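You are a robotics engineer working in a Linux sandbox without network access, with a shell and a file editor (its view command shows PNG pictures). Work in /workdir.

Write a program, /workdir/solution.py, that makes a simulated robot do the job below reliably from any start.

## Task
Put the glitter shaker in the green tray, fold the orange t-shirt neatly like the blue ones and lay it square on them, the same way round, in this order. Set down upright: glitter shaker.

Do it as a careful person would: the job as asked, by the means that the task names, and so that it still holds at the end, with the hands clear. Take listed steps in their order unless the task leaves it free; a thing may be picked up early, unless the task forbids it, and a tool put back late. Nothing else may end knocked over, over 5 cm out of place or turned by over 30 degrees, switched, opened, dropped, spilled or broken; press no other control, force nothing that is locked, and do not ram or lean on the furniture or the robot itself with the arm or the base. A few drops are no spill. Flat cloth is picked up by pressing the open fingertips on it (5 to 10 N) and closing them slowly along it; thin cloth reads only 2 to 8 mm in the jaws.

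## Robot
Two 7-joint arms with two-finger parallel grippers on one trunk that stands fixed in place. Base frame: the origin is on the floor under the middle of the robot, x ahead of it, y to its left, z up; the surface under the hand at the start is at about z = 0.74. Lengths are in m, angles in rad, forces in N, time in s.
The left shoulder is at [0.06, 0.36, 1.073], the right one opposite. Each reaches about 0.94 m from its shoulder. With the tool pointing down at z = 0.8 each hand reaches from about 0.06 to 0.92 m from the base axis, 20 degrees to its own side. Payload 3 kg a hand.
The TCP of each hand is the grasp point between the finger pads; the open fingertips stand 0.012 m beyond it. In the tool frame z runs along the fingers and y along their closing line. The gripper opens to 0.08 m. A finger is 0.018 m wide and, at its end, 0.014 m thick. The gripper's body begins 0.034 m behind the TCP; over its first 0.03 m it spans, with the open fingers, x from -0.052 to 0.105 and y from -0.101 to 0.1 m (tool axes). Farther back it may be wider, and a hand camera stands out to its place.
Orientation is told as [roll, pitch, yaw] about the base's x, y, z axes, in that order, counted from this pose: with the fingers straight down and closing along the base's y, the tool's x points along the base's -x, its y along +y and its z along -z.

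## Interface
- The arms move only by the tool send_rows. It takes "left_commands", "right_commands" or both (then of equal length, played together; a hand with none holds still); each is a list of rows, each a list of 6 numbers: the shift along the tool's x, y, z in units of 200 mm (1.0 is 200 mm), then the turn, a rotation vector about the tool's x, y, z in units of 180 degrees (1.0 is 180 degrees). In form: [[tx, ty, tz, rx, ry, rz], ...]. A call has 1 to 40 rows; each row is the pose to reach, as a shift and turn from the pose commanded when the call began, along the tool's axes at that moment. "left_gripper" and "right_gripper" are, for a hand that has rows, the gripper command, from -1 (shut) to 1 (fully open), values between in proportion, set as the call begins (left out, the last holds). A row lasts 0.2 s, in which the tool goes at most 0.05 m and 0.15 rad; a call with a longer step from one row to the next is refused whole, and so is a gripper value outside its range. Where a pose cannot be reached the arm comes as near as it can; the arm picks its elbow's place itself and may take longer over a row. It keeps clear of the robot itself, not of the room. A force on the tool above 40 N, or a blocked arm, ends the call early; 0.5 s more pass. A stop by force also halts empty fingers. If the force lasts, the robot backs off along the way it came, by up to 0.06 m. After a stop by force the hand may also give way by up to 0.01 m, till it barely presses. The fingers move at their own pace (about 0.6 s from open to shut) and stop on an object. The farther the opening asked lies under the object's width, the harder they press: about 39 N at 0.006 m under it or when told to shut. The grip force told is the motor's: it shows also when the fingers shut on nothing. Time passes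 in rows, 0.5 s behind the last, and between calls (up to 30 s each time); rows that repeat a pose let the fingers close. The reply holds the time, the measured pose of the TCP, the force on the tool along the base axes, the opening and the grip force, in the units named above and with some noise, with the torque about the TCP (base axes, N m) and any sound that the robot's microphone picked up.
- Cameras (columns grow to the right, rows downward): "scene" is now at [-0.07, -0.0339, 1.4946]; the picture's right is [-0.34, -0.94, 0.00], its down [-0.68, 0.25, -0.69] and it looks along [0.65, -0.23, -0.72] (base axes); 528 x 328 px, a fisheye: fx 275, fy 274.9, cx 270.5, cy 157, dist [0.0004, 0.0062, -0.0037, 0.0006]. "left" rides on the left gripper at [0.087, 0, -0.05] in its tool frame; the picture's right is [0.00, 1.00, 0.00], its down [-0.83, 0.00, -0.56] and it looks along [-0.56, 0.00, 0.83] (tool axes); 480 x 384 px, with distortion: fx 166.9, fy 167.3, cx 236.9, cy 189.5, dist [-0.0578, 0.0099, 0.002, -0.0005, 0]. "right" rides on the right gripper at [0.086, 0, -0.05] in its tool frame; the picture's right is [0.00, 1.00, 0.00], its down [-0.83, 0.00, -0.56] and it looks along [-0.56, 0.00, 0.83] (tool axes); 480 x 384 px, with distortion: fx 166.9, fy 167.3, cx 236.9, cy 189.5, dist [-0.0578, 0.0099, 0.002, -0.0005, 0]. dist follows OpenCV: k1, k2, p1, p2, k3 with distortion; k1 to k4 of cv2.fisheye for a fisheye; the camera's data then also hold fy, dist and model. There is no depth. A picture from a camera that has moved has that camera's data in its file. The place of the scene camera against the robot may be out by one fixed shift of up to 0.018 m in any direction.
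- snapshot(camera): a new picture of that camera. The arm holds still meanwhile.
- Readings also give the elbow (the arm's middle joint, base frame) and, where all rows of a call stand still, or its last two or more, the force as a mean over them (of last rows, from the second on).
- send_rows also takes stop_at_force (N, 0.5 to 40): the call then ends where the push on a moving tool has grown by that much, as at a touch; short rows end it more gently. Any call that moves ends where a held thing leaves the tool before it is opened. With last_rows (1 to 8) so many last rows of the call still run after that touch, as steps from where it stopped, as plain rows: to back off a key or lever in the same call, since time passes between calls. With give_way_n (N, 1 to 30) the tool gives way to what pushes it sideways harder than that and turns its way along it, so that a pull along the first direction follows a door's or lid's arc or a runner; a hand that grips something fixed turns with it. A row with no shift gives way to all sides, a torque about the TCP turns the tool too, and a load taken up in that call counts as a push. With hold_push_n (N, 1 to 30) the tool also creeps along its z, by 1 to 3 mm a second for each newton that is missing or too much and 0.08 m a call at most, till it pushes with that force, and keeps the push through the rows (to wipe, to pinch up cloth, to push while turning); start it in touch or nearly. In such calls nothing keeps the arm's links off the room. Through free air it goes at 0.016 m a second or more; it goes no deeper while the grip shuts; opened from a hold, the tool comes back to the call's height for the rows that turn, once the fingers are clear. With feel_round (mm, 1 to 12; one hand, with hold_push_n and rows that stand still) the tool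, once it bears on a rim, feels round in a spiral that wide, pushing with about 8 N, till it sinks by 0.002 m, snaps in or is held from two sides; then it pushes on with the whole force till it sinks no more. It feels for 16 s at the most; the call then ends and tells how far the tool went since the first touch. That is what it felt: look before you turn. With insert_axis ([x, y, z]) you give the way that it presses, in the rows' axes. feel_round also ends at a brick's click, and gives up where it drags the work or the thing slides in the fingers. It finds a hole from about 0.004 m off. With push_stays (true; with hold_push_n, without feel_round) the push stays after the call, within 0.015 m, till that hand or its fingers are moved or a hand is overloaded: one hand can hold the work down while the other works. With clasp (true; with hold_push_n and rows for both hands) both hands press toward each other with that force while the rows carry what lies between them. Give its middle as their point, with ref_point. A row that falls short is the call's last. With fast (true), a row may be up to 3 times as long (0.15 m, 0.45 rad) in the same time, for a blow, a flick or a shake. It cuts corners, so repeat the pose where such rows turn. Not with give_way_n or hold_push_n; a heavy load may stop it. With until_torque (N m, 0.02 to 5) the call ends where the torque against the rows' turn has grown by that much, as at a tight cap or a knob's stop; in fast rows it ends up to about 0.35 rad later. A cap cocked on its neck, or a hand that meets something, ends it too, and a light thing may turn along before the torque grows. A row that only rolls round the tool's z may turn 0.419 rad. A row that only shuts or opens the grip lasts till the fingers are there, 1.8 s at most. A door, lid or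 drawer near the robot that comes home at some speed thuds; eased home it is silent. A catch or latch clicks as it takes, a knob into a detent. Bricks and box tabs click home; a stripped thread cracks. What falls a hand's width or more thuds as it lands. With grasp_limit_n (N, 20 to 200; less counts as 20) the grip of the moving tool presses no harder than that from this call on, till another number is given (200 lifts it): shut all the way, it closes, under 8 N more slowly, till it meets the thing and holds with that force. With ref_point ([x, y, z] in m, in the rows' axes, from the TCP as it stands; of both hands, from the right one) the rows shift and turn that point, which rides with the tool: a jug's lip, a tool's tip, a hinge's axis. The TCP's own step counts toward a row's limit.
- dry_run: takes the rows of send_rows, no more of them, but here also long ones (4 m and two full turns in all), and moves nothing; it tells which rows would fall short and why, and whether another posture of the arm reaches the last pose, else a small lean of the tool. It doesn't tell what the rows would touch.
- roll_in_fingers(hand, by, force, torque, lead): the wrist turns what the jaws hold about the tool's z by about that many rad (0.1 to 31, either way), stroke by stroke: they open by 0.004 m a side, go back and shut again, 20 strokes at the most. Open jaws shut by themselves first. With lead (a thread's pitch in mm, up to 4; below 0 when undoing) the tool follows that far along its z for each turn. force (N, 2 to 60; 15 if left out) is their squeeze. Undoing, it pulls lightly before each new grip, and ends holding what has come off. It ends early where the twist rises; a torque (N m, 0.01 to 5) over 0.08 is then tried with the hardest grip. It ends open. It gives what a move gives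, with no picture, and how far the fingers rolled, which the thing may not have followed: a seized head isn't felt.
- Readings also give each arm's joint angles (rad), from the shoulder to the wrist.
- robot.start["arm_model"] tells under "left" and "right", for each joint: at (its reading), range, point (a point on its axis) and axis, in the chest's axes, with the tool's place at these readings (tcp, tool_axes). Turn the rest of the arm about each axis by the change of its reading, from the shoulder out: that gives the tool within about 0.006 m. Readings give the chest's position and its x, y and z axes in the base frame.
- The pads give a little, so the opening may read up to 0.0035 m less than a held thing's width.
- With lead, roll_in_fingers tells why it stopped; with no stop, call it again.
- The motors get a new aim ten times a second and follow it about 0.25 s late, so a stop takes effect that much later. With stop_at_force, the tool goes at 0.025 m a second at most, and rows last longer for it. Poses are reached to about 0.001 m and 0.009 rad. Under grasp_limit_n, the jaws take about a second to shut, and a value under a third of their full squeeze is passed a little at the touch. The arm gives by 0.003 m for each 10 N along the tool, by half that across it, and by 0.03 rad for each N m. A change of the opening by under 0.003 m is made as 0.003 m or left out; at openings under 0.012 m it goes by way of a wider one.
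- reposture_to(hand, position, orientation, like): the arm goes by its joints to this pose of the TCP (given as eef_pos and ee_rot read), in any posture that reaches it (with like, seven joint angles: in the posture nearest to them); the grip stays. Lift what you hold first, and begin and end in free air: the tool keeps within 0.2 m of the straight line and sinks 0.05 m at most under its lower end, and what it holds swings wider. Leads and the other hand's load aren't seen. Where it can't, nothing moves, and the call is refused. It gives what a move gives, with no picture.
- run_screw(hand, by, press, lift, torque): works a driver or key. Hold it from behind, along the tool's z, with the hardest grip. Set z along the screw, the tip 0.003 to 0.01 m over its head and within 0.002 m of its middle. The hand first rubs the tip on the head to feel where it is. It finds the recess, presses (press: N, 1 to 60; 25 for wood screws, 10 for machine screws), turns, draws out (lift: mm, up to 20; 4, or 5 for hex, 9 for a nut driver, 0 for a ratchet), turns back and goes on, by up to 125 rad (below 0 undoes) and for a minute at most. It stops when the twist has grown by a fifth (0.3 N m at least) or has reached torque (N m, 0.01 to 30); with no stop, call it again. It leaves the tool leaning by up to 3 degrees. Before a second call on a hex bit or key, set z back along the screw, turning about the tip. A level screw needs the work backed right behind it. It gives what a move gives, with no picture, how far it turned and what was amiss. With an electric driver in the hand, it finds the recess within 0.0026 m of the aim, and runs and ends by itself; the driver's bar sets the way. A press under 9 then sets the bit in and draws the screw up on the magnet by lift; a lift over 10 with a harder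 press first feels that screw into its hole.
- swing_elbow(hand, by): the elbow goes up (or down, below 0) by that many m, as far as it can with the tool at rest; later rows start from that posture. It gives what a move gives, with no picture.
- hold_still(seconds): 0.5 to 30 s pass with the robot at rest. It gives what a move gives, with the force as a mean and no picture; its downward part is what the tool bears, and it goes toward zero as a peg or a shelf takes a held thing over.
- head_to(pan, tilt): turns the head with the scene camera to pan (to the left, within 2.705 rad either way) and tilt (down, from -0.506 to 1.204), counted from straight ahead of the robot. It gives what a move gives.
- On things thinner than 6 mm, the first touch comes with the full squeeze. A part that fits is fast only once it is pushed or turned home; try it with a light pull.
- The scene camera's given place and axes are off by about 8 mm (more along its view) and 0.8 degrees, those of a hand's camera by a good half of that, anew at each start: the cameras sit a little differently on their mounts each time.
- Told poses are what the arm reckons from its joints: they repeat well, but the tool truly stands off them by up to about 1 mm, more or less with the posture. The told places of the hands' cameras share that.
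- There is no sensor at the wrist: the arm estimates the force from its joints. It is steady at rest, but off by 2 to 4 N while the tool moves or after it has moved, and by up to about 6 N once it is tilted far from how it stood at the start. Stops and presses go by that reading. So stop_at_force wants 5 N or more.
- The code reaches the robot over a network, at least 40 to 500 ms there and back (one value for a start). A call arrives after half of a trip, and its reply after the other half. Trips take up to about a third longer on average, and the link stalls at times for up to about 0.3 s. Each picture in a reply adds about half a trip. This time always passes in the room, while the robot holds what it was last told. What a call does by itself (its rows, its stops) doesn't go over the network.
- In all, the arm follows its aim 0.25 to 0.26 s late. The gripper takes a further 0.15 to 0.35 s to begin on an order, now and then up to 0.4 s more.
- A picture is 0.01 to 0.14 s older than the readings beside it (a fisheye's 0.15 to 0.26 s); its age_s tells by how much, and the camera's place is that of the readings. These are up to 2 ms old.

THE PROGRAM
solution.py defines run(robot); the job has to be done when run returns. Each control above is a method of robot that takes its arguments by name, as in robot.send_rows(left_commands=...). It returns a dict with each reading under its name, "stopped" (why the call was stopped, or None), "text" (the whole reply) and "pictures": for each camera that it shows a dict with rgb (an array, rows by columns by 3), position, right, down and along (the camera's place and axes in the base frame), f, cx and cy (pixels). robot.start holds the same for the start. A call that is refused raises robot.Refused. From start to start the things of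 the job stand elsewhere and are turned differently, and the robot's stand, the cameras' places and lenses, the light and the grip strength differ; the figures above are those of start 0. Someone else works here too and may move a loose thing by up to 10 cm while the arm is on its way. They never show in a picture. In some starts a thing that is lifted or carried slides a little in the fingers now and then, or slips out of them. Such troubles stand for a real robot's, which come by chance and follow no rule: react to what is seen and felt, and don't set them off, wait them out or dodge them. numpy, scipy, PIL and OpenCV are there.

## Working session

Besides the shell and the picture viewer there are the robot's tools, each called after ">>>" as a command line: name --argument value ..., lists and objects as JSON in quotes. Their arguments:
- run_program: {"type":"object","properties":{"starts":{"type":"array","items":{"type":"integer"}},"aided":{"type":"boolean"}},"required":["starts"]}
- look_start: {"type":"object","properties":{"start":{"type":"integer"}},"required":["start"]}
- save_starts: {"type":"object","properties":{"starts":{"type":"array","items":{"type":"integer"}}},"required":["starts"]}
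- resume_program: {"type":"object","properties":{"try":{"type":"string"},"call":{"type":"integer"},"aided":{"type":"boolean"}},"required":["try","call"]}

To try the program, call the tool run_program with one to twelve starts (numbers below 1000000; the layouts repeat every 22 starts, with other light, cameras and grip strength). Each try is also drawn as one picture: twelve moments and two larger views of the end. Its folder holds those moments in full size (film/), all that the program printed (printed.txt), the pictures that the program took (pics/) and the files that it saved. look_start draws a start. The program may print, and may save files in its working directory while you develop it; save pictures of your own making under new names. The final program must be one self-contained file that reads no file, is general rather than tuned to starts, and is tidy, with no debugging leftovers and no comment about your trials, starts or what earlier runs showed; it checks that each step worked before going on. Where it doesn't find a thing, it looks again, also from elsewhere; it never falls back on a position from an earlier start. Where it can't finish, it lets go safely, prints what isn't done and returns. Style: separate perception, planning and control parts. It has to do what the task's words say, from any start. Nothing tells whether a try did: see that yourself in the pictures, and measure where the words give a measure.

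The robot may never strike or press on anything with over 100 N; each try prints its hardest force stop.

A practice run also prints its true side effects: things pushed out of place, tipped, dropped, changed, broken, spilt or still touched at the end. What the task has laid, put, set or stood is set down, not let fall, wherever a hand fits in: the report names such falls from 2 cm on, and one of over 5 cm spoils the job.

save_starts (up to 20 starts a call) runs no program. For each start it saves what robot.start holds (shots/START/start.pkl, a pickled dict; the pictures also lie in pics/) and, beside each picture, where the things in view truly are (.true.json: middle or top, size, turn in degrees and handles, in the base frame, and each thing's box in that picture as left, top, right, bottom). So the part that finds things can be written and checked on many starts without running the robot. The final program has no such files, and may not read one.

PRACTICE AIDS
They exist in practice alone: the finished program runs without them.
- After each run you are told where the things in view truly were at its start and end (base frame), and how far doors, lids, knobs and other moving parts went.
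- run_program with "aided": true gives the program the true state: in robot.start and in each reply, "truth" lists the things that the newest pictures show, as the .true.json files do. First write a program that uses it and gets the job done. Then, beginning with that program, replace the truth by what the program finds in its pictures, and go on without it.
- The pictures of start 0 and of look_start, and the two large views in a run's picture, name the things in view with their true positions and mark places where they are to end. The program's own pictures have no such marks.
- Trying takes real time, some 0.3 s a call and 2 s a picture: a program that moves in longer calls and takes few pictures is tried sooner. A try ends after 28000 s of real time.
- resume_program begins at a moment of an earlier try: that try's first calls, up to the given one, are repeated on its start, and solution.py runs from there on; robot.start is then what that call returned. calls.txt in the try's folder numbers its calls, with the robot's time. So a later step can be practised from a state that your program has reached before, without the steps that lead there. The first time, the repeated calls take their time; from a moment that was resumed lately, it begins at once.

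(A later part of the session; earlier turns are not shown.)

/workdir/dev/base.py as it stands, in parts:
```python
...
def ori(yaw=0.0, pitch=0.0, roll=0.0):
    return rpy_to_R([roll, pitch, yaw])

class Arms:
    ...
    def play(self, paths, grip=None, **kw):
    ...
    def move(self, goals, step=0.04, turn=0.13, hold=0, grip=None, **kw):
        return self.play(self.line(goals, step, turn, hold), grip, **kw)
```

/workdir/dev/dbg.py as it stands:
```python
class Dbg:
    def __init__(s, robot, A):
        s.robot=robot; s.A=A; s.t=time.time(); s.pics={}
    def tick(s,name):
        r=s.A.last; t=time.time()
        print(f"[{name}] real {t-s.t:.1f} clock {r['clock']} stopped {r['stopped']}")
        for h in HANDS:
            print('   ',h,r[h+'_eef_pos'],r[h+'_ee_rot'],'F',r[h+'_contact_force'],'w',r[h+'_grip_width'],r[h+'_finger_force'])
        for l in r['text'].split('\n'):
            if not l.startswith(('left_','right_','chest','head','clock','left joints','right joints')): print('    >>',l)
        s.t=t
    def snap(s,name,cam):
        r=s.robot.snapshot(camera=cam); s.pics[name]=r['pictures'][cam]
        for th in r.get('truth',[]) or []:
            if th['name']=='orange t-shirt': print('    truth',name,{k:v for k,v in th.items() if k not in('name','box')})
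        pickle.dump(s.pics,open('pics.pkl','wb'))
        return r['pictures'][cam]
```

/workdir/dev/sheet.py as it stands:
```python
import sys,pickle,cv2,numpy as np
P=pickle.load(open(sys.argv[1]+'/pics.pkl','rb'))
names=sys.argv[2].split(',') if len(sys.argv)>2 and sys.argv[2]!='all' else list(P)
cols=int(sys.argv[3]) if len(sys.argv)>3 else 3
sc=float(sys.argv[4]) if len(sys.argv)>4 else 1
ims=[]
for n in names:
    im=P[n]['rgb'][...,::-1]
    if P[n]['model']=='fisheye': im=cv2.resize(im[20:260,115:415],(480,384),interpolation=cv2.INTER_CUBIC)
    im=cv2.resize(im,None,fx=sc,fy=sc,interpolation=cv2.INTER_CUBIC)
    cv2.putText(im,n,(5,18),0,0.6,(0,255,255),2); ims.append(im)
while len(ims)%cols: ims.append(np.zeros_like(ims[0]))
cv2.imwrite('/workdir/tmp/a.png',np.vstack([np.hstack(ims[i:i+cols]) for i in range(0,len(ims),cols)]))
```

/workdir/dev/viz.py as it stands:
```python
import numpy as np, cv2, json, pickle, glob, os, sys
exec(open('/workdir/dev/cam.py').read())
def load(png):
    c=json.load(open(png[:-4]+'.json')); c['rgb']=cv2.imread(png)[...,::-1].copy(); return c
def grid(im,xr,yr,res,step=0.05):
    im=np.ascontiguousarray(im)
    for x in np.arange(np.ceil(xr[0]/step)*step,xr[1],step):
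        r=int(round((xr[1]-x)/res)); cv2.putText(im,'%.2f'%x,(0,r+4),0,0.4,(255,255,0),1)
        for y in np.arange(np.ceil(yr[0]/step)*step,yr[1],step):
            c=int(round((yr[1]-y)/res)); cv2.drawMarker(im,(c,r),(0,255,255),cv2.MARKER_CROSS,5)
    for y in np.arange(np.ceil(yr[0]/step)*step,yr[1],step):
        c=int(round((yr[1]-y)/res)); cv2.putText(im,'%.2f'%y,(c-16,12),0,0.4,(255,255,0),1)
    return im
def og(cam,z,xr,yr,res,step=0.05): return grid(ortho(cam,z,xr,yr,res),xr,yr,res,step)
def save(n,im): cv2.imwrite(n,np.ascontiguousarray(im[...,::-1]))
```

>>> run_program --starts '[0]' --aided true

```text
start 0: the program ran to its end; ended at 59 s after 42 calls; force stops 0; side effects: none; picture: runs/007_start0/film.png
truly, at the start (base frame, m): glitter shaker middle [0.706, -0.282, 0.766], turned 119.0 degrees; green tray top [0.74, 0.353, 0.744], turned -93.0 degrees; orange t-shirt middle [0.704, 0.06, 0.75], its own corners (two of the hem, then the upper outer ends) [[0.644, 0.157, 0.767], [0.622, 0.117, 0.742], [0.71, 0.245, 0.758], [0.664, -0.209, 0.741]], the middle of its top edge [0.67, -0.019, 0.772], 42% lying open; small tray middle [0.74, 0.353, 0.752], turned -93.0 degrees
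truly, at the end (base frame, m): glitter shaker middle [0.746, 0.376, 0.77], turned 120.0 degrees; green tray top [0.741, 0.361, 0.744], turned -91.0 degrees; orange t-shirt middle [0.603, -0.048, 0.748], its own corners (two of the hem, then the upper outer ends) [[0.773, -0.238, 0.742], [0.811, 0.113, 0.749], [0.605, 0.214, 0.755], [0.589, -0.267, 0.747]], the middle of its top edge [0.507, -0.053, 0.763], 63% lying open; folded blue t-shirt middle [0.719, -0.49, 0.771], turned -92.0 degrees; folded blue t-shirt middle [0.728, -0.501, 0.75], turned -95.0 degrees; small tray middle [0.741, 0.361, 0.752], turned -91.0 degrees
0.803, 0.11, 0.749]], 'top_z': 0.817, 'own_corners': [[0.762, -0.24, 0.742], [0.803, 0.11, 0.749], [0.45, 0.219, 0.812], [0.449, -0.267, 0.8]], 'lies_open': 0.76, 'neck': [0.416, -0.048, 0.718]}
    truth l6 {'centre': [0.552, -0.047, 0.752], 'corners': [[0.449, 0.227, 0.799], [0.442, -0.269, 0.791], [0.764, -0.24, 0.752], [0.803, 0.11, 0.749]], 'top_z': 0.818, 'own_corners': [[0.762, -0.24, 0.742], [0.803, 0.11, 0.749], [0.45, 0.219, 0.812], [0.449, -0.267, 0.8]], 'lies_open': 0.76, 'neck': [0.418, -0.048, 0.717]}
[back] real 16.4 clock 52.7 stopped None
    left [0.5999, 0.2202, 0.7652] [0.0, -0.002, -1.569] F [-1.2, -0.2, -0.7] w 0.0023 39.3
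    right [0.6001, -0.2598, 0.7659] [0.0, -0.004, 1.573] F [-0.8, -0.8, 1.1] w 0.0046 39.0
    truth s7 {'centre': [0.608, -0.047, 0.75], 'corners': [[0.541, 0.193, 0.748], [0.541, -0.254, 0.742], [0.776, -0.237, 0.752], [0.811, 0.113, 0.748]], 'top_z': 0.794, 'own_corners': [[0.773, -0.238, 0.742], [0.811, 0.113, 0.748], [0.6, 0.22, 0.767], [0.599, -0.267, 0.756]], 'lies_open': 0.6, 'neck': [0.522, -0.052, 0.774]}
    truth l7 {'centre': [0.608, -0.047, 0.75], 'corners': [[0.54, 0.193, 0.748], [0.541, -0.254, 0.742], [0.776, -0.237, 0.752], [0.811, 0.113, 0.748]], 'top_z': 0.796, 'own_corners': [[0.773, -0.238, 0.742], [0.811, 0.113, 0.748], [0.6, 0.22, 0.766], [0.599, -0.267, 0.755]], 'lies_open': 0.6, 'neck': [0.523, -0.052, 0.775]}
[open] real 10.5 clock 54.1 stopped None
    left [0.5998, 0.2205, 0.7647] [-0.002, -0.002, -1.569] F [-1.4, -0.2, -0.5] w 0.0403 0.1
    right [0.5999, -0.26, 0.765] [0.0, -0.004, 1.573] F [-0.3, 0.3, 0.7] w 0.0405 0.1
[look] real 7.7 clock 58.4 stopped None
    left [0.6202, 0.0999, 1.0498] [0.002, 0.295, 0.004] F [-0.9, 0.1, -0.6] w 0.08 0.0
    right [0.4994, -0.3997, 1.0505] [-0.002, -0.004, 1.573] F [1.2, 0.3, -0.2] w 0.08 0.1
    truth l8 {'centre': [0.603, -0.048, 0.748], 'corners': [[0.532, 0.191, 0.749], [0.515, -0.26, 0.749], [0.776, -0.238, 0.752], [0.811, 0.113, 0.749]], 'top_z': 0.778, 'own_corners': [[0.773, -0.238, 0.742], [0.811, 0.113, 0.749], [0.605, 0.214, 0.755], [0.589, -0.267, 0.747]], 'lies_open': 0.63, 'neck': [0.507, -0.053, 0.763]}
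    truth s8 {'centre': [0.603, -0.048, 0.748], 'corners': [[0.532, 0.191, 0.749], [0.515, -0.26, 0.749], [0.776, -0.238, 0.752], [0.811, 0.113, 0.749]], 'top_z': 0.778, 'own_corners': [[0.773, -0.238, 0.742], [0.811, 0.113, 0.749], [0.605, 0.214, 0.755], [0.589, -0.267, 0.747]], 'lies_open': 0.63, 'neck': [0.507, -0.053, 0.763]}
```

```bash
cd /workdir; R=$(ls -d runs/* | tail -1); grep -v truth $R/printed.txt | grep -v '^    [lr]'; grep 'truth s' $R/printed.txt; tail -22 $R/calls.txt | tr '\n' ';'; python3 dev/sheet.py $R s4,s5,l5,s6,l6,s7,l7,s8,l8
```

```text
[grab] real 4.8 clock 7.2 stopped None
[down] real 6.6 clock 11.5 stopped None
[grab] real 11.7 clock 23.8 stopped None
[down] real 7.9 clock 29.1 stopped None
[above] real 5.8 clock 34.4 stopped None
[touch] real 5.0 clock 36.1 stopped None
[shut] real 16.1 clock 38.6 stopped None
[lift] real 8.5 clock 40.2 stopped None
[lift2] real 12.9 clock 42.5 stopped None
[far] real 13.1 clock 44.7 stopped None
[lay] real 23.6 clock 48.9 stopped None
[lay2] real 10.5 clock 50.3 stopped None
[back] real 16.4 clock 52.7 stopped None
[open] real 10.5 clock 54.1 stopped None
[look] real 7.7 clock 58.4 stopped None
    truth s4 {'centre': [0.876, -0.041, 1.025], 'corners': [[0.885, 0.221, 1.156], [0.873, 0.226, 1.166], [0.872, -0.279, 1.17], [0.879, -0.281, 1.163]], 'top_z': 1.176, 'own_corners': [[0.863, -0.223, 0.802], [0.894, 0.123, 0.776], [0.868, 0.219, 1.172], [0.876, -0.267, 1.163]], 'lies_open': 0.19, 'neck': [0.841, -0.052, 1.078]}
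    truth s5 {'centre': [0.625, -0.044, 0.766], 'corners': [[0.529, 0.227, 0.829], [0.522, -0.269, 0.82], [0.828, -0.232, 0.757], [0.868, 0.117, 0.749]], 'top_z': 0.847, 'own_corners': [[0.83, -0.223, 0.75], [0.868, 0.117, 0.749], [0.53, 0.219, 0.842], [0.529, -0.267, 0.83]], 'lies_open': 0.73, 'neck': [0.494, -0.049, 0.748]}
    truth s6 {'centre': [0.552, -0.047, 0.752], 'corners': [[0.449, 0.227, 0.799], [0.442, -0.269, 0.79], [0.764, -0.24, 0.752], [0.803, 0.11, 0.749]], 'top_z': 0.817, 'own_corners': [[0.762, -0.24, 0.742], [0.803, 0.11, 0.749], [0.45, 0.219, 0.812], [0.449, -0.267, 0.8]], 'lies_open': 0.76, 'neck': [0.416, -0.048, 0.718]}
    truth s7 {'centre': [0.608, -0.047, 0.75], 'corners': [[0.541, 0.193, 0.748], [0.541, -0.254, 0.742], [0.776, -0.237, 0.752], [0.811, 0.113, 0.748]], 'top_z': 0.794, 'own_corners': [[0.773, -0.238, 0.742], [0.811, 0.113, 0.748], [0.6, 0.22, 0.767], [0.599, -0.267, 0.756]], 'lies_open': 0.6, 'neck': [0.522, -0.052, 0.774]}
    truth s8 {'centre': [0.603, -0.048, 0.748], 'corners': [[0.532, 0.191, 0.749], [0.515, -0.26, 0.749], [0.776, -0.238, 0.752], [0.811, 0.113, 0.749]], 'top_z': 0.778, 'own_corners': [[0.773, -0.238, 0.742], [0.811, 0.113, 0.749], [0.605, 0.214, 0.755], [0.589, -0.267, 0.747]], 'lies_open': 0.63, 'neck': [0.507, -0.053, 0.763]}
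21 36.1 s send_rows;22 38.6 s send_rows;23 40.2 s send_rows;24 42.5 s send_rows;25 44.7 s send_rows;26 44.8 s snapshot;27 46.1 s send_rows;28 48.9 s send_rows;29 49.0 s snapshot;30 49.1 s snapshot;31 50.3 s send_rows;32 50.4 s snapshot;33 50.5 s snapshot;34 51.5 s send_rows;35 52.7 s send_rows;36 52.8 s snapshot;37 52.9 s snapshot;38 54.1 s send_rows;39 55.2 s send_rows;40 58.4 s send_rows;41 58.5 s snapshot;42 58.6 s snapshot;
```

View /workdir/tmp/a.png

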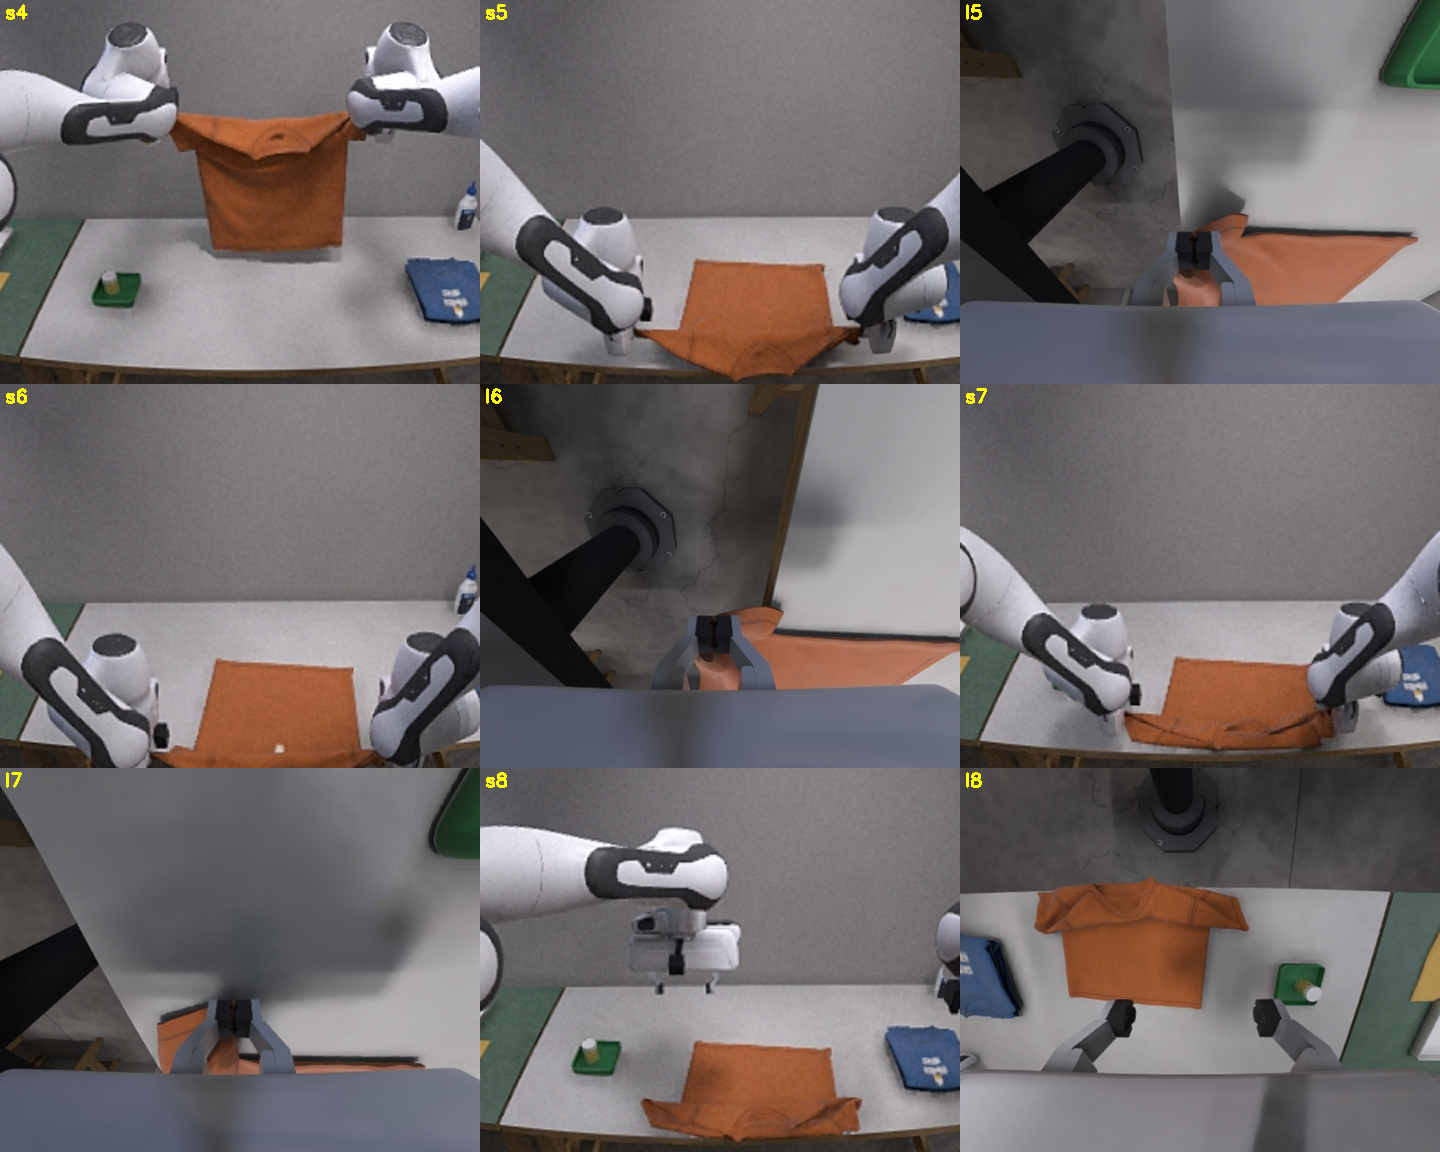

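```bash
cd /workdir; python3 - <<'E'
import sys; sys.path.insert(0,'dev')
from viz import *
P=pickle.load(open('runs/007_start0/pics.pkl','rb'))
a=og(P['l8'],0.748,(0.44,0.86),(-0.32,0.28),0.0006)
b=cv2.resize(P['s4']['rgb'][70:190,180:350],None,fx=5.88,fy=5.88,interpolation=cv2.INTER_CUBIC)
w=min(a.shape[1],b.shape[1])
save('tmp/a.png',np.vstack([a[:,:w],b[:,:w]]))
E
```

```text
(no output)
```

View /workdir/tmp/a.png

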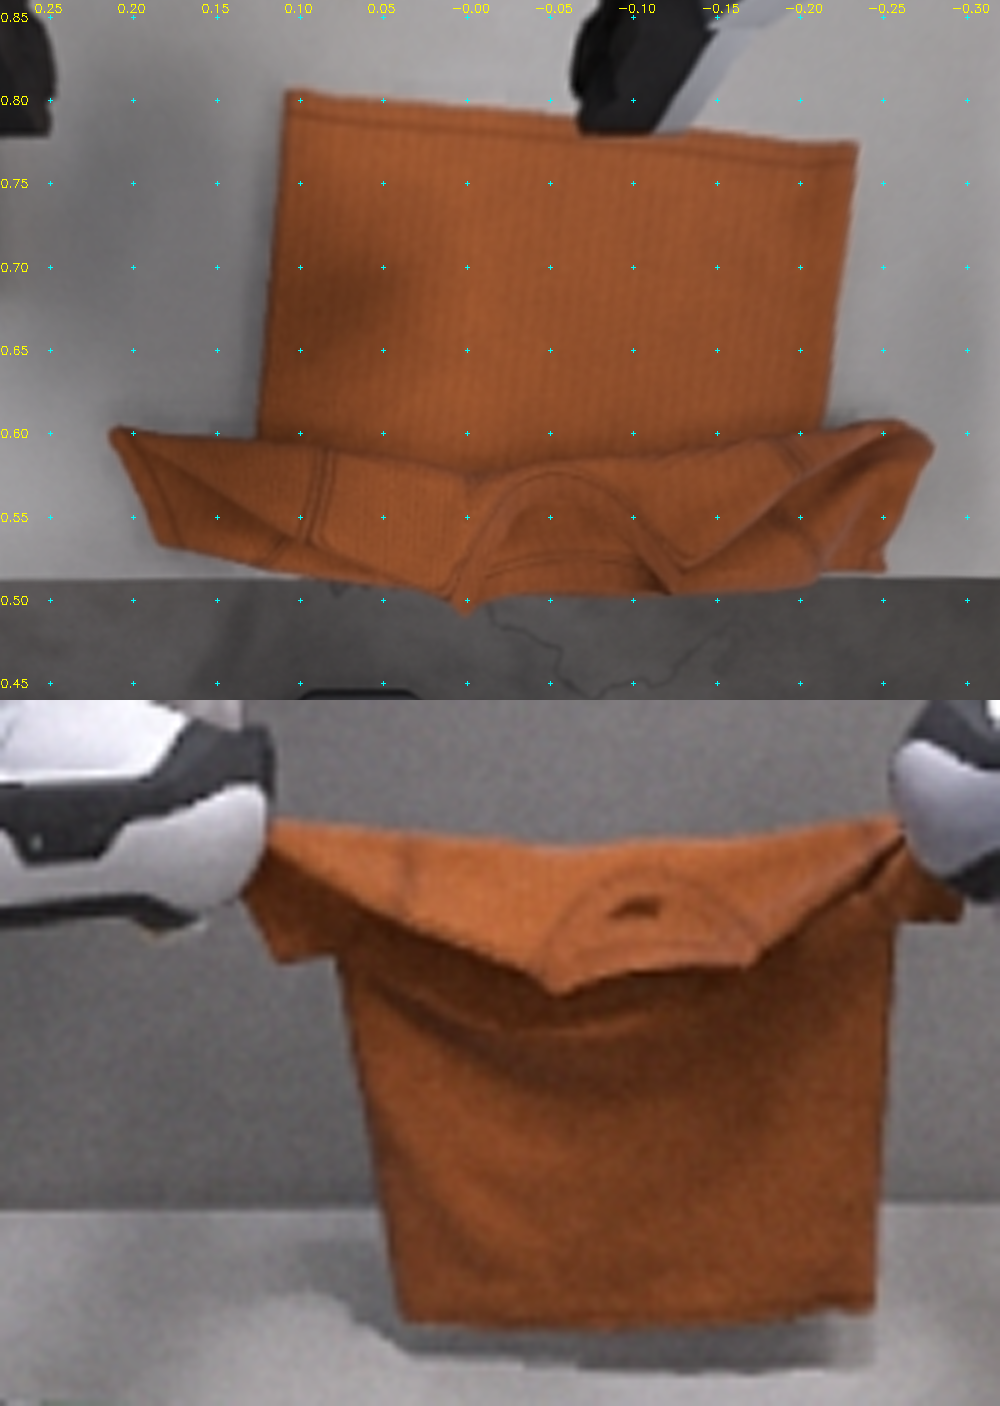

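```bash
cd /workdir; cat > dev/util.py <<'E'
def up(p,z): return np.array([p[0],p[1],z])
def tilt(Q,ang,az=0.0):
    ax=np.array([np.sin(az),-np.cos(az),0.0])
    return Rot.from_rotvec(ax*ang).as_matrix()@Q
def rotz(a): return Rot.from_rotvec([0,0,a]).as_matrix()
def grip(A,g,**kw): return A.play({h:[A.cmd[h]] for h in g},grip=g,**kw)
def op(w): return w/0.04-1
E
cat > dev/e4.py <<'E'
def run(robot):
    A = Arms(robot); D=Dbg(robot,A)
    QL=tilt(ori(-0.11),0.25,-0.11); QR=ori(np.pi/2-0.11)
    L=np.array([0.7885,0.045]); R=np.array([0.768,-0.222])
    A.move({'left':(up(L,0.80),QL),'right':(up(R,0.80),QR)},grip={'left':op(0.04),'right':op(0.04)},step=0.048); D.tick('above')
    A.move({'left':(up(L,0.7545),QL),'right':(up(R,0.7535),QR)},step=0.015); D.tick('touch')
    grip(A,{'left':-1,'right':-1}); D.tick('shut')
    D.snap('l1','left'); D.snap('r1','right')
    def two(x,y,z,a,t=0,s=0.245):
        v=np.array([-np.sin(a),np.cos(a),0])
        p=np.array([x,y,z])
        return {'left':(p,tilt(ori(a),t,0)),'right':(p-s*v,tilt(ori(np.pi/2+a),t,0))}
    A.move(two(0.74,0.045,0.85,-0.08,0.2),step=0.04)
    A.move(two(0.62,0.06,1.10,0,0),step=0.048)
    A.move(two(0.56,0.06,1.25,0,0),step=0.04,hold=3); D.tick('lift')
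    D.snap('s2','scene'); D.snap('l2','left')
    A.move(two(0.57,0.06,1.21,0,0),step=0.04)
    A.move(two(0.82,0.08,0.96,0,0.35),step=0.045); D.tick('lay')
    D.snap('s3','scene'); D.snap('l3','left')
E
cat dev/base.py dev/dbg.py dev/util.py dev/e4.py > solution.py
cat > dev/show.sh <<'E'
cd /workdir; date; R=$(ls -d runs/* | tail -1); echo $R; grep -v truth $R/printed.txt | cut -c1-230; grep 'truth s' $R/printed.txt | cut -c1-420; tail -${3:-14} $R/calls.txt | tr '\n' ';'; python3 dev/sheet.py $R ${1:-all} ${2:-3}
E
```

```text
(no output)
```

>>> resume_program --try "runs/007_start0" --call 42 --aided true

```text
start 0: the program ran to its end; ended at 80 s after 14 calls; force stops 0; side effects: hs tee is still touched; picture: runs/008_start0/film.png
truly, at the start (base frame, m): glitter shaker middle [0.706, -0.282, 0.766], turned 119.0 degrees; green tray top [0.74, 0.353, 0.744], turned -93.0 degrees; orange t-shirt middle [0.704, 0.06, 0.75], its own corners (two of the hem, then the upper outer ends) [[0.644, 0.157, 0.767], [0.622, 0.117, 0.742], [0.71, 0.245, 0.758], [0.664, -0.209, 0.741]], the middle of its top edge [0.67, -0.019, 0.772], 42% lying open; small tray middle [0.74, 0.353, 0.752], turned -93.0 degrees
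truly, at the end (base frame, m): glitter shaker middle [0.746, 0.376, 0.77], turned 120.0 degrees; green tray top [0.741, 0.361, 0.744], turned -91.0 degrees; orange t-shirt middle [0.704, -0.025, 0.794], its own corners (two of the hem, then the upper outer ends) [[0.826, -0.178, 0.948], [0.84, 0.086, 0.899], [0.57, 0.121, 0.741], [0.641, -0.183, 0.741]], the middle of its top edge [0.579, -0.007, 0.742], 49% lying open; small tray middle [0.741, 0.361, 0.752], turned -91.0 degrees; folded blue t-shirt middle [0.719, -0.49, 0.771], turned -92.0 degrees; folded blue t-shirt middle [0.728, -0.501, 0.75], turned -95.0 degrees
.7698, -0.2241, 0.7552] [0.002, 0.005, 1.456] F [-0.6, -1.0, 4.8] w 0.0023 39.3
    truth l1 {'centre': [0.609, -0.049, 0.747], 'corners': [[0.529, 0.187, 0.749], [0.515, -0.262, 0.742], [0.769, -0.236, 0.742], [0.809, 0.089, 0.752]], 'top_z': 0.774, 'own_corners': [[0.769, -0.236, 0.742], [0.809, 0.089, 0.752], [0.602, 0.212, 0.755], [0.592, -0.268, 0.745]], 'lies_open': 0.6, 'neck': [0.512, -0.058, 0.762]}
    truth r1 {'centre': [0.609, -0.049, 0.747], 'corners': [[0.529, 0.187, 0.749], [0.515, -0.262, 0.742], [0.769, -0.236, 0.742], [0.809, 0.089, 0.752]], 'top_z': 0.774, 'own_corners': [[0.769, -0.236, 0.742], [0.809, 0.089, 0.752], [0.602, 0.212, 0.755], [0.592, -0.268, 0.745]], 'lies_open': 0.6, 'neck': [0.512, -0.058, 0.762]}
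[lift] real 29.1 clock 75.3 stopped None
    left [0.5608, 0.0602, 1.25] [-0.002, 0.004, -0.002] F [-1.1, 0.2, -0.3] w 0.004 10.1
    right [0.562, -0.1843, 1.2483] [-0.004, 0.005, 1.567] F [0.0, -0.5, 0.0] w 0.0023 39.1
    truth s2 {'centre': [0.549, -0.033, 1.005], 'corners': [[0.589, 0.082, 0.822], [0.494, 0.088, 0.863], [0.548, -0.209, 0.839], [0.612, -0.18, 0.864]], 'top_z': 1.249, 'own_corners': [[0.562, -0.196, 1.235], [0.569, 0.073, 1.187], [0.503, 0.096, 0.862], [0.599, -0.183, 0.857]], 'lies_open': 0.14, 'neck': [0.572, -0.004, 0.788]}
    truth l2 {'centre': [0.548, -0.033, 1.005], 'corners': [[0.563, 0.102, 1.208], [0.49, 0.093, 0.864], [0.55, -0.209, 0.839], [0.615, -0.187, 0.865]], 'top_z': 1.249, 'own_corners': [[0.562, -0.196, 1.235], [0.568, 0.074, 1.187], [0.5, 0.1, 0.862], [0.603, -0.187, 0.858]], 'lies_open': 0.14, 'neck': [0.572, -0.004, 0.788]}
[lay] real 24.5 clock 80.2 stopped None
    left [0.8197, 0.0799, 0.9605] [0.002, -0.347, 0.0] F [0.2, 1.4, -0.2] w 0.004 10.4
    right [0.8208, -0.1657, 0.9601] [-0.348, 0.007, 1.571] F [0.7, -0.9, -0.2] w 0.0023 39.2
    truth s3 {'centre': [0.704, -0.025, 0.794], 'corners': [[0.835, 0.116, 0.916], [0.57, 0.121, 0.741], [0.584, -0.211, 0.745], [0.835, -0.167, 0.94]], 'top_z': 0.96, 'own_corners': [[0.826, -0.178, 0.948], [0.84, 0.085, 0.899], [0.57, 0.121, 0.741], [0.641, -0.183, 0.741]], 'lies_open': 0.49, 'neck': [0.579, -0.007, 0.742]}
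    truth l3 {'centre': [0.704, -0.025, 0.794], 'corners': [[0.835, 0.116, 0.916], [0.57, 0.121, 0.741], [0.584, -0.211, 0.745], [0.835, -0.167, 0.94]], 'top_z': 0.96, 'own_corners': [[0.826, -0.178, 0.948], [0.84, 0.085, 0.899], [0.57, 0.121, 0.741], [0.641, -0.183, 0.741]], 'lies_open': 0.49, 'neck': [0.579, -0.007, 0.742]}
```

```bash
bash /workdir/dev/show.sh
```

```text
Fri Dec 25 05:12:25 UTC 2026
runs/008_start0
[above] real 2.7 clock 61.9 stopped None
    left [0.7874, 0.0453, 0.7999] [0.003, -0.25, -0.114] F [-0.5, 0.9, 0.0] w 0.0401 0.0
    right [0.769, -0.2238, 0.7994] [0.002, 0.007, 1.464] F [0.2, -0.2, 1.1] w 0.0401 0.2
[touch] real 4.3 clock 63.2 stopped None
    left [0.7882, 0.0449, 0.7566] [0.002, -0.251, -0.112] F [-1.3, 1.2, 4.9] w 0.0401 0.0
    right [0.7697, -0.2245, 0.7551] [0.002, 0.007, 1.464] F [0.0, -1.7, 5.0] w 0.0401 0.7
[shut] real 26.5 clock 68.8 stopped None
    left [0.7874, 0.0442, 0.7569] [-0.004, -0.255, -0.106] F [-1.3, 0.1, 5.3] w 0.004 10.5
    right [0.7698, -0.2241, 0.7552] [0.002, 0.005, 1.456] F [-0.6, -1.0, 4.8] w 0.0023 39.3
[lift] real 29.1 clock 75.3 stopped None
    left [0.5608, 0.0602, 1.25] [-0.002, 0.004, -0.002] F [-1.1, 0.2, -0.3] w 0.004 10.1
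    right [0.562, -0.1843, 1.2483] [-0.004, 0.005, 1.567] F [0.0, -0.5, 0.0] w 0.0023 39.1
[lay] real 24.5 clock 80.2 stopped None
    left [0.8197, 0.0799, 0.9605] [0.002, -0.347, 0.0] F [0.2, 1.4, -0.2] w 0.004 10.4
    right [0.8208, -0.1657, 0.9601] [-0.348, 0.007, 1.571] F [0.7, -0.9, -0.2] w 0.0023 39.2
    truth s2 {'centre': [0.549, -0.033, 1.005], 'corners': [[0.589, 0.082, 0.822], [0.494, 0.088, 0.863], [0.548, -0.209, 0.839], [0.612, -0.18, 0.864]], 'top_z': 1.249, 'own_corners': [[0.562, -0.196, 1.235], [0.569, 0.073, 1.187], [0.503, 0.096, 0.862], [0.599, -0.183, 0.857]], 'lies_open': 0.14, 'neck': [0.572, -0.004, 0.788]}
    truth s3 {'centre': [0.704, -0.025, 0.794], 'corners': [[0.835, 0.116, 0.916], [0.57, 0.121, 0.741], [0.584, -0.211, 0.745], [0.835, -0.167, 0.94]], 'top_z': 0.96, 'own_corners': [[0.826, -0.178, 0.948], [0.84, 0.085, 0.899], [0.57, 0.121, 0.741], [0.641, -0.183, 0.741]], 'lies_open': 0.49, 'neck': [0.579, -0.007, 0.742]}
43 61.9 s send_rows;44 63.2 s send_rows;45 68.8 s send_rows;46 69.1 s snapshot;47 69.2 s snapshot;48 71.2 s send_rows;49 73.1 s send_rows;50 75.3 s send_rows;51 75.3 s snapshot;52 75.5 s snapshot;53 77.2 s send_rows;54 80.2 s send_rows;55 80.2 s snapshot;56 80.4 s snapshot;
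```

View /workdir/tmp/a.png

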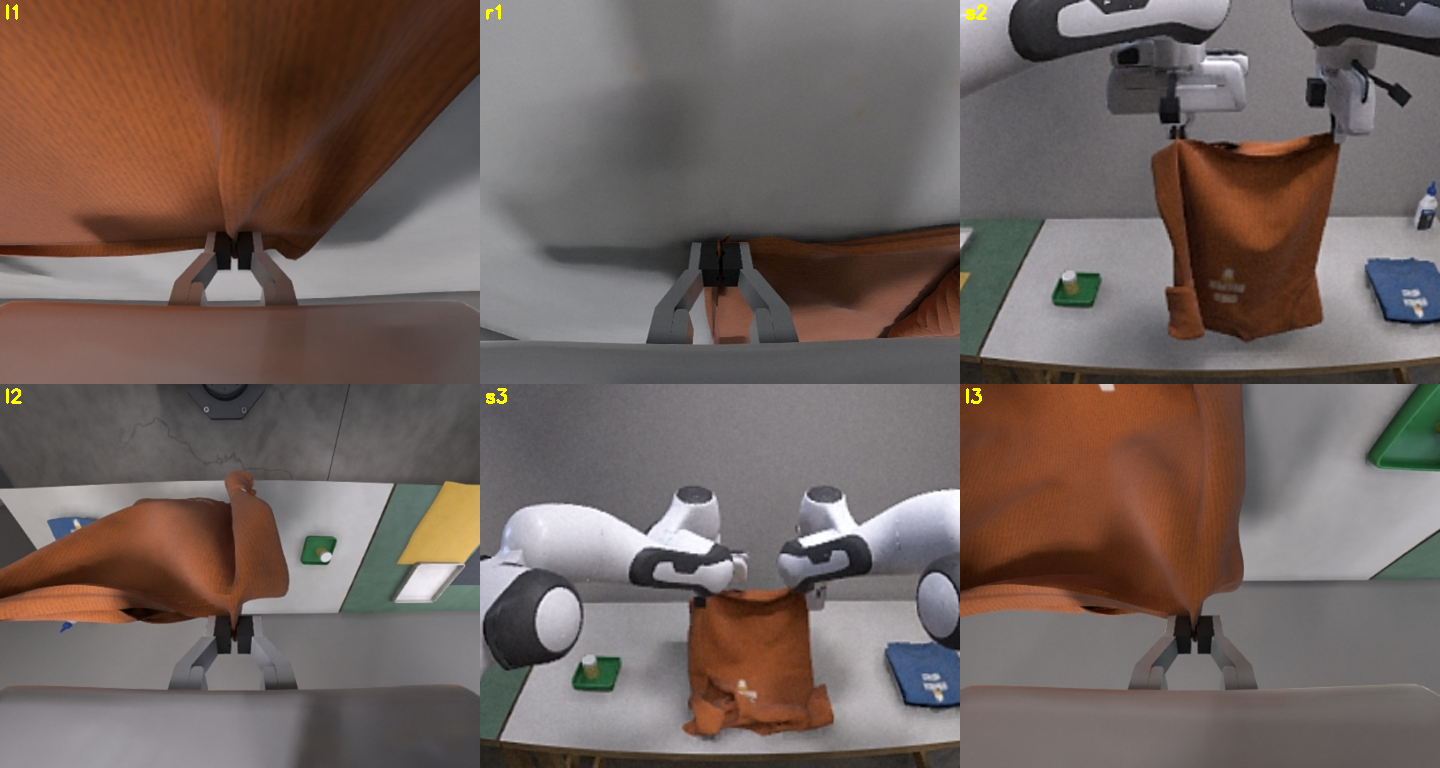

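```bash
cd /workdir; cat >> dev/util.py <<'E'
def truth(robot,name='orange t-shirt'):
    r=robot.snapshot(camera='scene')
    return [t for t in r['truth'] if t['name']==name][0]
def unit(v): v=np.asarray(v,float); return v/np.linalg.norm(v)
E
cat > dev/e5.py <<'E'
def run(robot):
    A = Arms(robot); D=Dbg(robot,A)
    QL=ori(-np.pi/2); QR=ori(np.pi/2)
    c=-0.02; s=0.24
    def two(x,z,t=0,s=s): return {'left':([x,c+s,z],tilt(QL,t)),'right':([x,c-s,z],tilt(QR,t))}
    A.move(two(0.49,0.80),step=0.03)
    A.move(two(0.485,0.765),step=0.03)
    grip(A,{'left':op(0.04),'right':op(0.04)}); D.tick('open')
    A.move(two(0.485,0.85),step=0.045)
    A.move({'left':([0.60,0.1,1.02],ori(0,0.3)),'right':([0.6,-0.3,0.95],QR)},step=0.048,grip={'left':1}); D.tick('look')
    D.snap('l0','left'); D.snap('s0','scene')
    oc=np.array(truth(robot)['own_corners'])[:,:2]
    hr,hl=oc[0],oc[1]; e=unit(hr-hl); n=np.array([e[1],-e[0]]); a=np.arctan2(-n[1],-n[0])
    print(e,n,a)
    L=hl+0.07*e+0.015*n; R=hr-0.014*e+0.005*n
    QL=tilt(ori(a),0.28,a); QR=ori(np.pi/2+a)
    A.move({'left':(up(L,0.80),QL),'right':(up(R,0.80),QR)},grip={'left':op(0.03),'right':op(0.04)},step=0.048); D.tick('above')
    A.move({'left':(up(L,0.7545),QL),'right':(up(R,0.7535),QR)},step=0.015); D.tick('touch')
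    grip(A,{'left':-1,'right':-1}); D.tick('shut')
    A.move({'left':(up(L,0.98),QL),'right':(up(R,0.98),QR)},step=0.03); D.tick('lift')
    D.snap('s1','scene'); D.snap('l1','left')
    A.move({'left':(up(L,0.98),QL),'right':(up(R+0.1*n,0.88),QR)},step=0.04)
    grip(A,{'right':1}); D.tick('open')
    A.move({'right':([0.58,-0.15,0.98],ori(0.3,0.3))},step=0.048); D.tick('look')
    D.snap('s2','scene'); D.snap('r2','right')
E
cat dev/base.py dev/dbg.py dev/util.py dev/e5.py > solution.py
```

```text
(no output)
```

>>> resume_program --try "runs/007_start0" --call 28 --aided true

```text
start 0: the program ran to its end; ended at 71 s after 19 calls; force stops 0; side effects: hs tee on the floor; picture: runs/009_start0/film.png
truly, at the start (base frame, m): glitter shaker middle [0.706, -0.282, 0.766], turned 119.0 degrees; green tray top [0.74, 0.353, 0.744], turned -93.0 degrees; orange t-shirt middle [0.704, 0.06, 0.75], its own corners (two of the hem, then the upper outer ends) [[0.644, 0.157, 0.767], [0.622, 0.117, 0.742], [0.71, 0.245, 0.758], [0.664, -0.209, 0.741]], the middle of its top edge [0.67, -0.019, 0.772], 42% lying open; small tray middle [0.74, 0.353, 0.752], turned -93.0 degrees
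truly, at the end (base frame, m): glitter shaker middle [0.746, 0.376, 0.77], turned 120.0 degrees; green tray top [0.741, 0.361, 0.744], turned -91.0 degrees; orange t-shirt middle [0.456, -0.051, 0.016], its own corners (two of the hem, then the upper outer ends) [[0.342, -0.229, 0.004], [0.29, 0.088, 0.002], [0.474, 0.197, 0.003], [0.554, -0.241, 0.01]], the middle of its top edge [0.526, -0.045, 0.002], 42% lying open
ed None
    left [0.2859, 0.017, 0.7562] [0.003, -0.272, 0.164] F [-0.1, -0.4, 0.6] w 0.03 0.1
    right [0.3344, -0.2165, 0.755] [0.002, 0.002, 1.735] F [0.7, -1.7, 1.1] w 0.0405 0.0
[shut] real 1.5 clock 64.0 stopped None
    left [0.2858, 0.0171, 0.7567] [0.005, -0.272, 0.162] F [-0.6, 0.1, 0.1] w 0.0 29.4
    right [0.3345, -0.2167, 0.755] [0.003, 0.002, 1.735] F [0.7, -1.5, 1.0] w 0.0 26.4
[lift] real 1.4 clock 66.2 stopped None
    left [0.2873, 0.0174, 0.9821] [0.002, -0.272, 0.16] F [-0.1, 0.2, 0.0] w 0.0 29.4
    right [0.3356, -0.2158, 0.9819] [0.002, 0.002, 1.735] F [0.1, -1.1, -1.4] w 0.0 26.8
    truth s1 {'centre': [0.456, -0.051, 0.016], 'corners': [[0.478, 0.208, 0.014], [0.29, 0.088, 0.002], [0.345, -0.24, 0.002], [0.567, -0.244, 0.01]], 'top_z': 0.054, 'own_corners': [[0.342, -0.229, 0.004], [0.29, 0.088, 0.002], [0.474, 0.197, 0.003], [0.554, -0.241, 0.01]], 'lies_open': 0.42, 'neck': [0.526, -0.045, 0.002]}
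    truth l1 {'centre': [0.456, -0.051, 0.016], 'corners': [[0.478, 0.208, 0.014], [0.29, 0.088, 0.002], [0.345, -0.24, 0.002], [0.567, -0.244, 0.01]], 'top_z': 0.054, 'own_corners': [[0.342, -0.229, 0.004], [0.29, 0.088, 0.002], [0.474, 0.197, 0.003], [0.554, -0.241, 0.01]], 'lies_open': 0.42, 'neck': [0.526, -0.045, 0.002]}
[open] real 4.7 clock 69.9 stopped None
    left [0.2871, 0.017, 0.9818] [0.002, -0.272, 0.162] F [0.3, 0.5, -0.6] w 0.0 29.8
    right [0.2708, -0.2258, 0.9151] [0.007, 0.004, 1.735] F [0.8, 0.0, 1.2] w 0.08 0.1
[look] real 0.7 clock 70.7 stopped None
    left [0.2871, 0.0169, 0.9818] [0.002, -0.272, 0.162] F [0.3, 0.4, -0.1] w 0.0 29.8
    right [0.2853, -0.2222, 0.9195] [0.023, 0.016, 1.672] F [-0.9, -1.0, 1.6] w 0.08 0.0
    >> right hand out of reach, approached as far as the arm can: row 1 (row 1: the arm would meet the other arm; short by 0.015 m and 0.052 rad)
    truth s2 {'centre': [0.456, -0.051, 0.016], 'corners': [[0.478, 0.208, 0.014], [0.29, 0.088, 0.002], [0.345, -0.24, 0.002], [0.567, -0.244, 0.01]], 'top_z': 0.054, 'own_corners': [[0.342, -0.229, 0.004], [0.29, 0.088, 0.002], [0.474, 0.197, 0.003], [0.554, -0.241, 0.01]], 'lies_open': 0.42, 'neck': [0.526, -0.045, 0.002]}
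    truth r2 {'centre': [0.456, -0.051, 0.016], 'corners': [[0.478, 0.208, 0.014], [0.29, 0.088, 0.002], [0.345, -0.24, 0.002], [0.567, -0.244, 0.01]], 'top_z': 0.054, 'own_corners': [[0.342, -0.229, 0.004], [0.29, 0.088, 0.002], [0.474, 0.197, 0.003], [0.554, -0.241, 0.01]], 'lies_open': 0.42, 'neck': [0.526, -0.045, 0.002]}
```

```bash
bash /workdir/dev/show.sh
```

```text
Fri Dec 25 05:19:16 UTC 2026
runs/009_start0
[open] real 16.8 clock 52.3 stopped None
    left [0.4847, 0.2202, 0.7659] [-0.005, 0.0, -1.569] F [-0.3, 0.0, -0.2] w 0.0403 0.0
    right [0.4848, -0.2605, 0.7658] [0.007, 0.005, 1.573] F [-1.4, -0.1, 0.6] w 0.0405 0.1
[look] real 15.2 clock 57.2 stopped None
    left [0.6018, 0.0997, 1.02] [0.0, 0.307, -0.003] F [-0.7, -0.1, -1.4] w 0.08 0.1
    right [0.6007, -0.2997, 0.9499] [0.009, 0.005, 1.571] F [-1.1, -0.8, 0.4] w 0.0405 0.0
[ 0.16187442 -0.98681137] [-0.98681137 -0.16187442] 0.16258982936592875
[above] real 6.0 clock 61.4 stopped None
    left [0.2863, 0.0173, 0.8022] [0.003, -0.272, 0.162] F [-1.0, -0.8, 0.0] w 0.03 0.1
    right [0.3348, -0.2163, 0.8018] [0.003, 0.004, 1.735] F [0.2, -1.7, 0.0] w 0.0405 0.0
[touch] real 1.0 clock 62.8 stopped None
    left [0.2859, 0.017, 0.7562] [0.003, -0.272, 0.164] F [-0.1, -0.4, 0.6] w 0.03 0.1
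    right [0.3344, -0.2165, 0.755] [0.002, 0.002, 1.735] F [0.7, -1.7, 1.1] w 0.0405 0.0
[shut] real 1.5 clock 64.0 stopped None
    left [0.2858, 0.0171, 0.7567] [0.005, -0.272, 0.162] F [-0.6, 0.1, 0.1] w 0.0 29.4
    right [0.3345, -0.2167, 0.755] [0.003, 0.002, 1.735] F [0.7, -1.5, 1.0] w 0.0 26.4
[lift] real 1.4 clock 66.2 stopped None
    left [0.2873, 0.0174, 0.9821] [0.002, -0.272, 0.16] F [-0.1, 0.2, 0.0] w 0.0 29.4
    right [0.3356, -0.2158, 0.9819] [0.002, 0.002, 1.735] F [0.1, -1.1, -1.4] w 0.0 26.8
[open] real 4.7 clock 69.9 stopped None
    left [0.2871, 0.017, 0.9818] [0.002, -0.272, 0.162] F [0.3, 0.5, -0.6] w 0.0 29.8
    right [0.2708, -0.2258, 0.9151] [0.007, 0.004, 1.735] F [0.8, 0.0, 1.2] w 0.08 0.1
[look] real 0.7 clock 70.7 stopped None
    left [0.2871, 0.0169, 0.9818] [0.002, -0.272, 0.162] F [0.3, 0.4, -0.1] w 0.0 29.8
    right [0.2853, -0.2222, 0.9195] [0.023, 0.016, 1.672] F [-0.9, -1.0, 1.6] w 0.08 0.0
    >> right hand out of reach, approached as far as the arm can: row 1 (row 1: the arm would meet the other arm; short by 0.015 m and 0.052 rad)
    truth s0 {'centre': [0.456, -0.051, 0.016], 'corners': [[0.478, 0.208, 0.014], [0.29, 0.088, 0.002], [0.345, -0.24, 0.002], [0.567, -0.244, 0.01]], 'top_z': 0.054, 'own_corners': [[0.342, -0.229, 0.004], [0.29, 0.088, 0.002], [0.474, 0.197, 0.003], [0.554, -0.241, 0.01]], 'lies_open': 0.42, 'neck': [0.526, -0.045, 0.002]}
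    truth s1 {'centre': [0.456, -0.051, 0.016], 'corners': [[0.478, 0.208, 0.014], [0.29, 0.088, 0.002], [0.345, -0.24, 0.002], [0.567, -0.244, 0.01]], 'top_z': 0.054, 'own_corners': [[0.342, -0.229, 0.004], [0.29, 0.088, 0.002], [0.474, 0.197, 0.003], [0.554, -0.241, 0.01]], 'lies_open': 0.42, 'neck': [0.526, -0.045, 0.002]}
    truth s2 {'centre': [0.456, -0.051, 0.016], 'corners': [[0.478, 0.208, 0.014], [0.29, 0.088, 0.002], [0.345, -0.24, 0.002], [0.567, -0.244, 0.01]], 'top_z': 0.054, 'own_corners': [[0.342, -0.229, 0.004], [0.29, 0.088, 0.002], [0.474, 0.197, 0.003], [0.554, -0.241, 0.01]], 'lies_open': 0.42, 'neck': [0.526, -0.045, 0.002]}
34 57.2 s snapshot;35 57.4 s snapshot;36 57.5 s snapshot;37 61.4 s send_rows;38 62.8 s send_rows;39 64.0 s send_rows;40 66.2 s send_rows;41 66.2 s snapshot;42 66.3 s snapshot;43 68.5 s send_rows;44 69.9 s send_rows;45 70.7 s send_rows;46 70.7 s snapshot;47 70.8 s snapshot;
```

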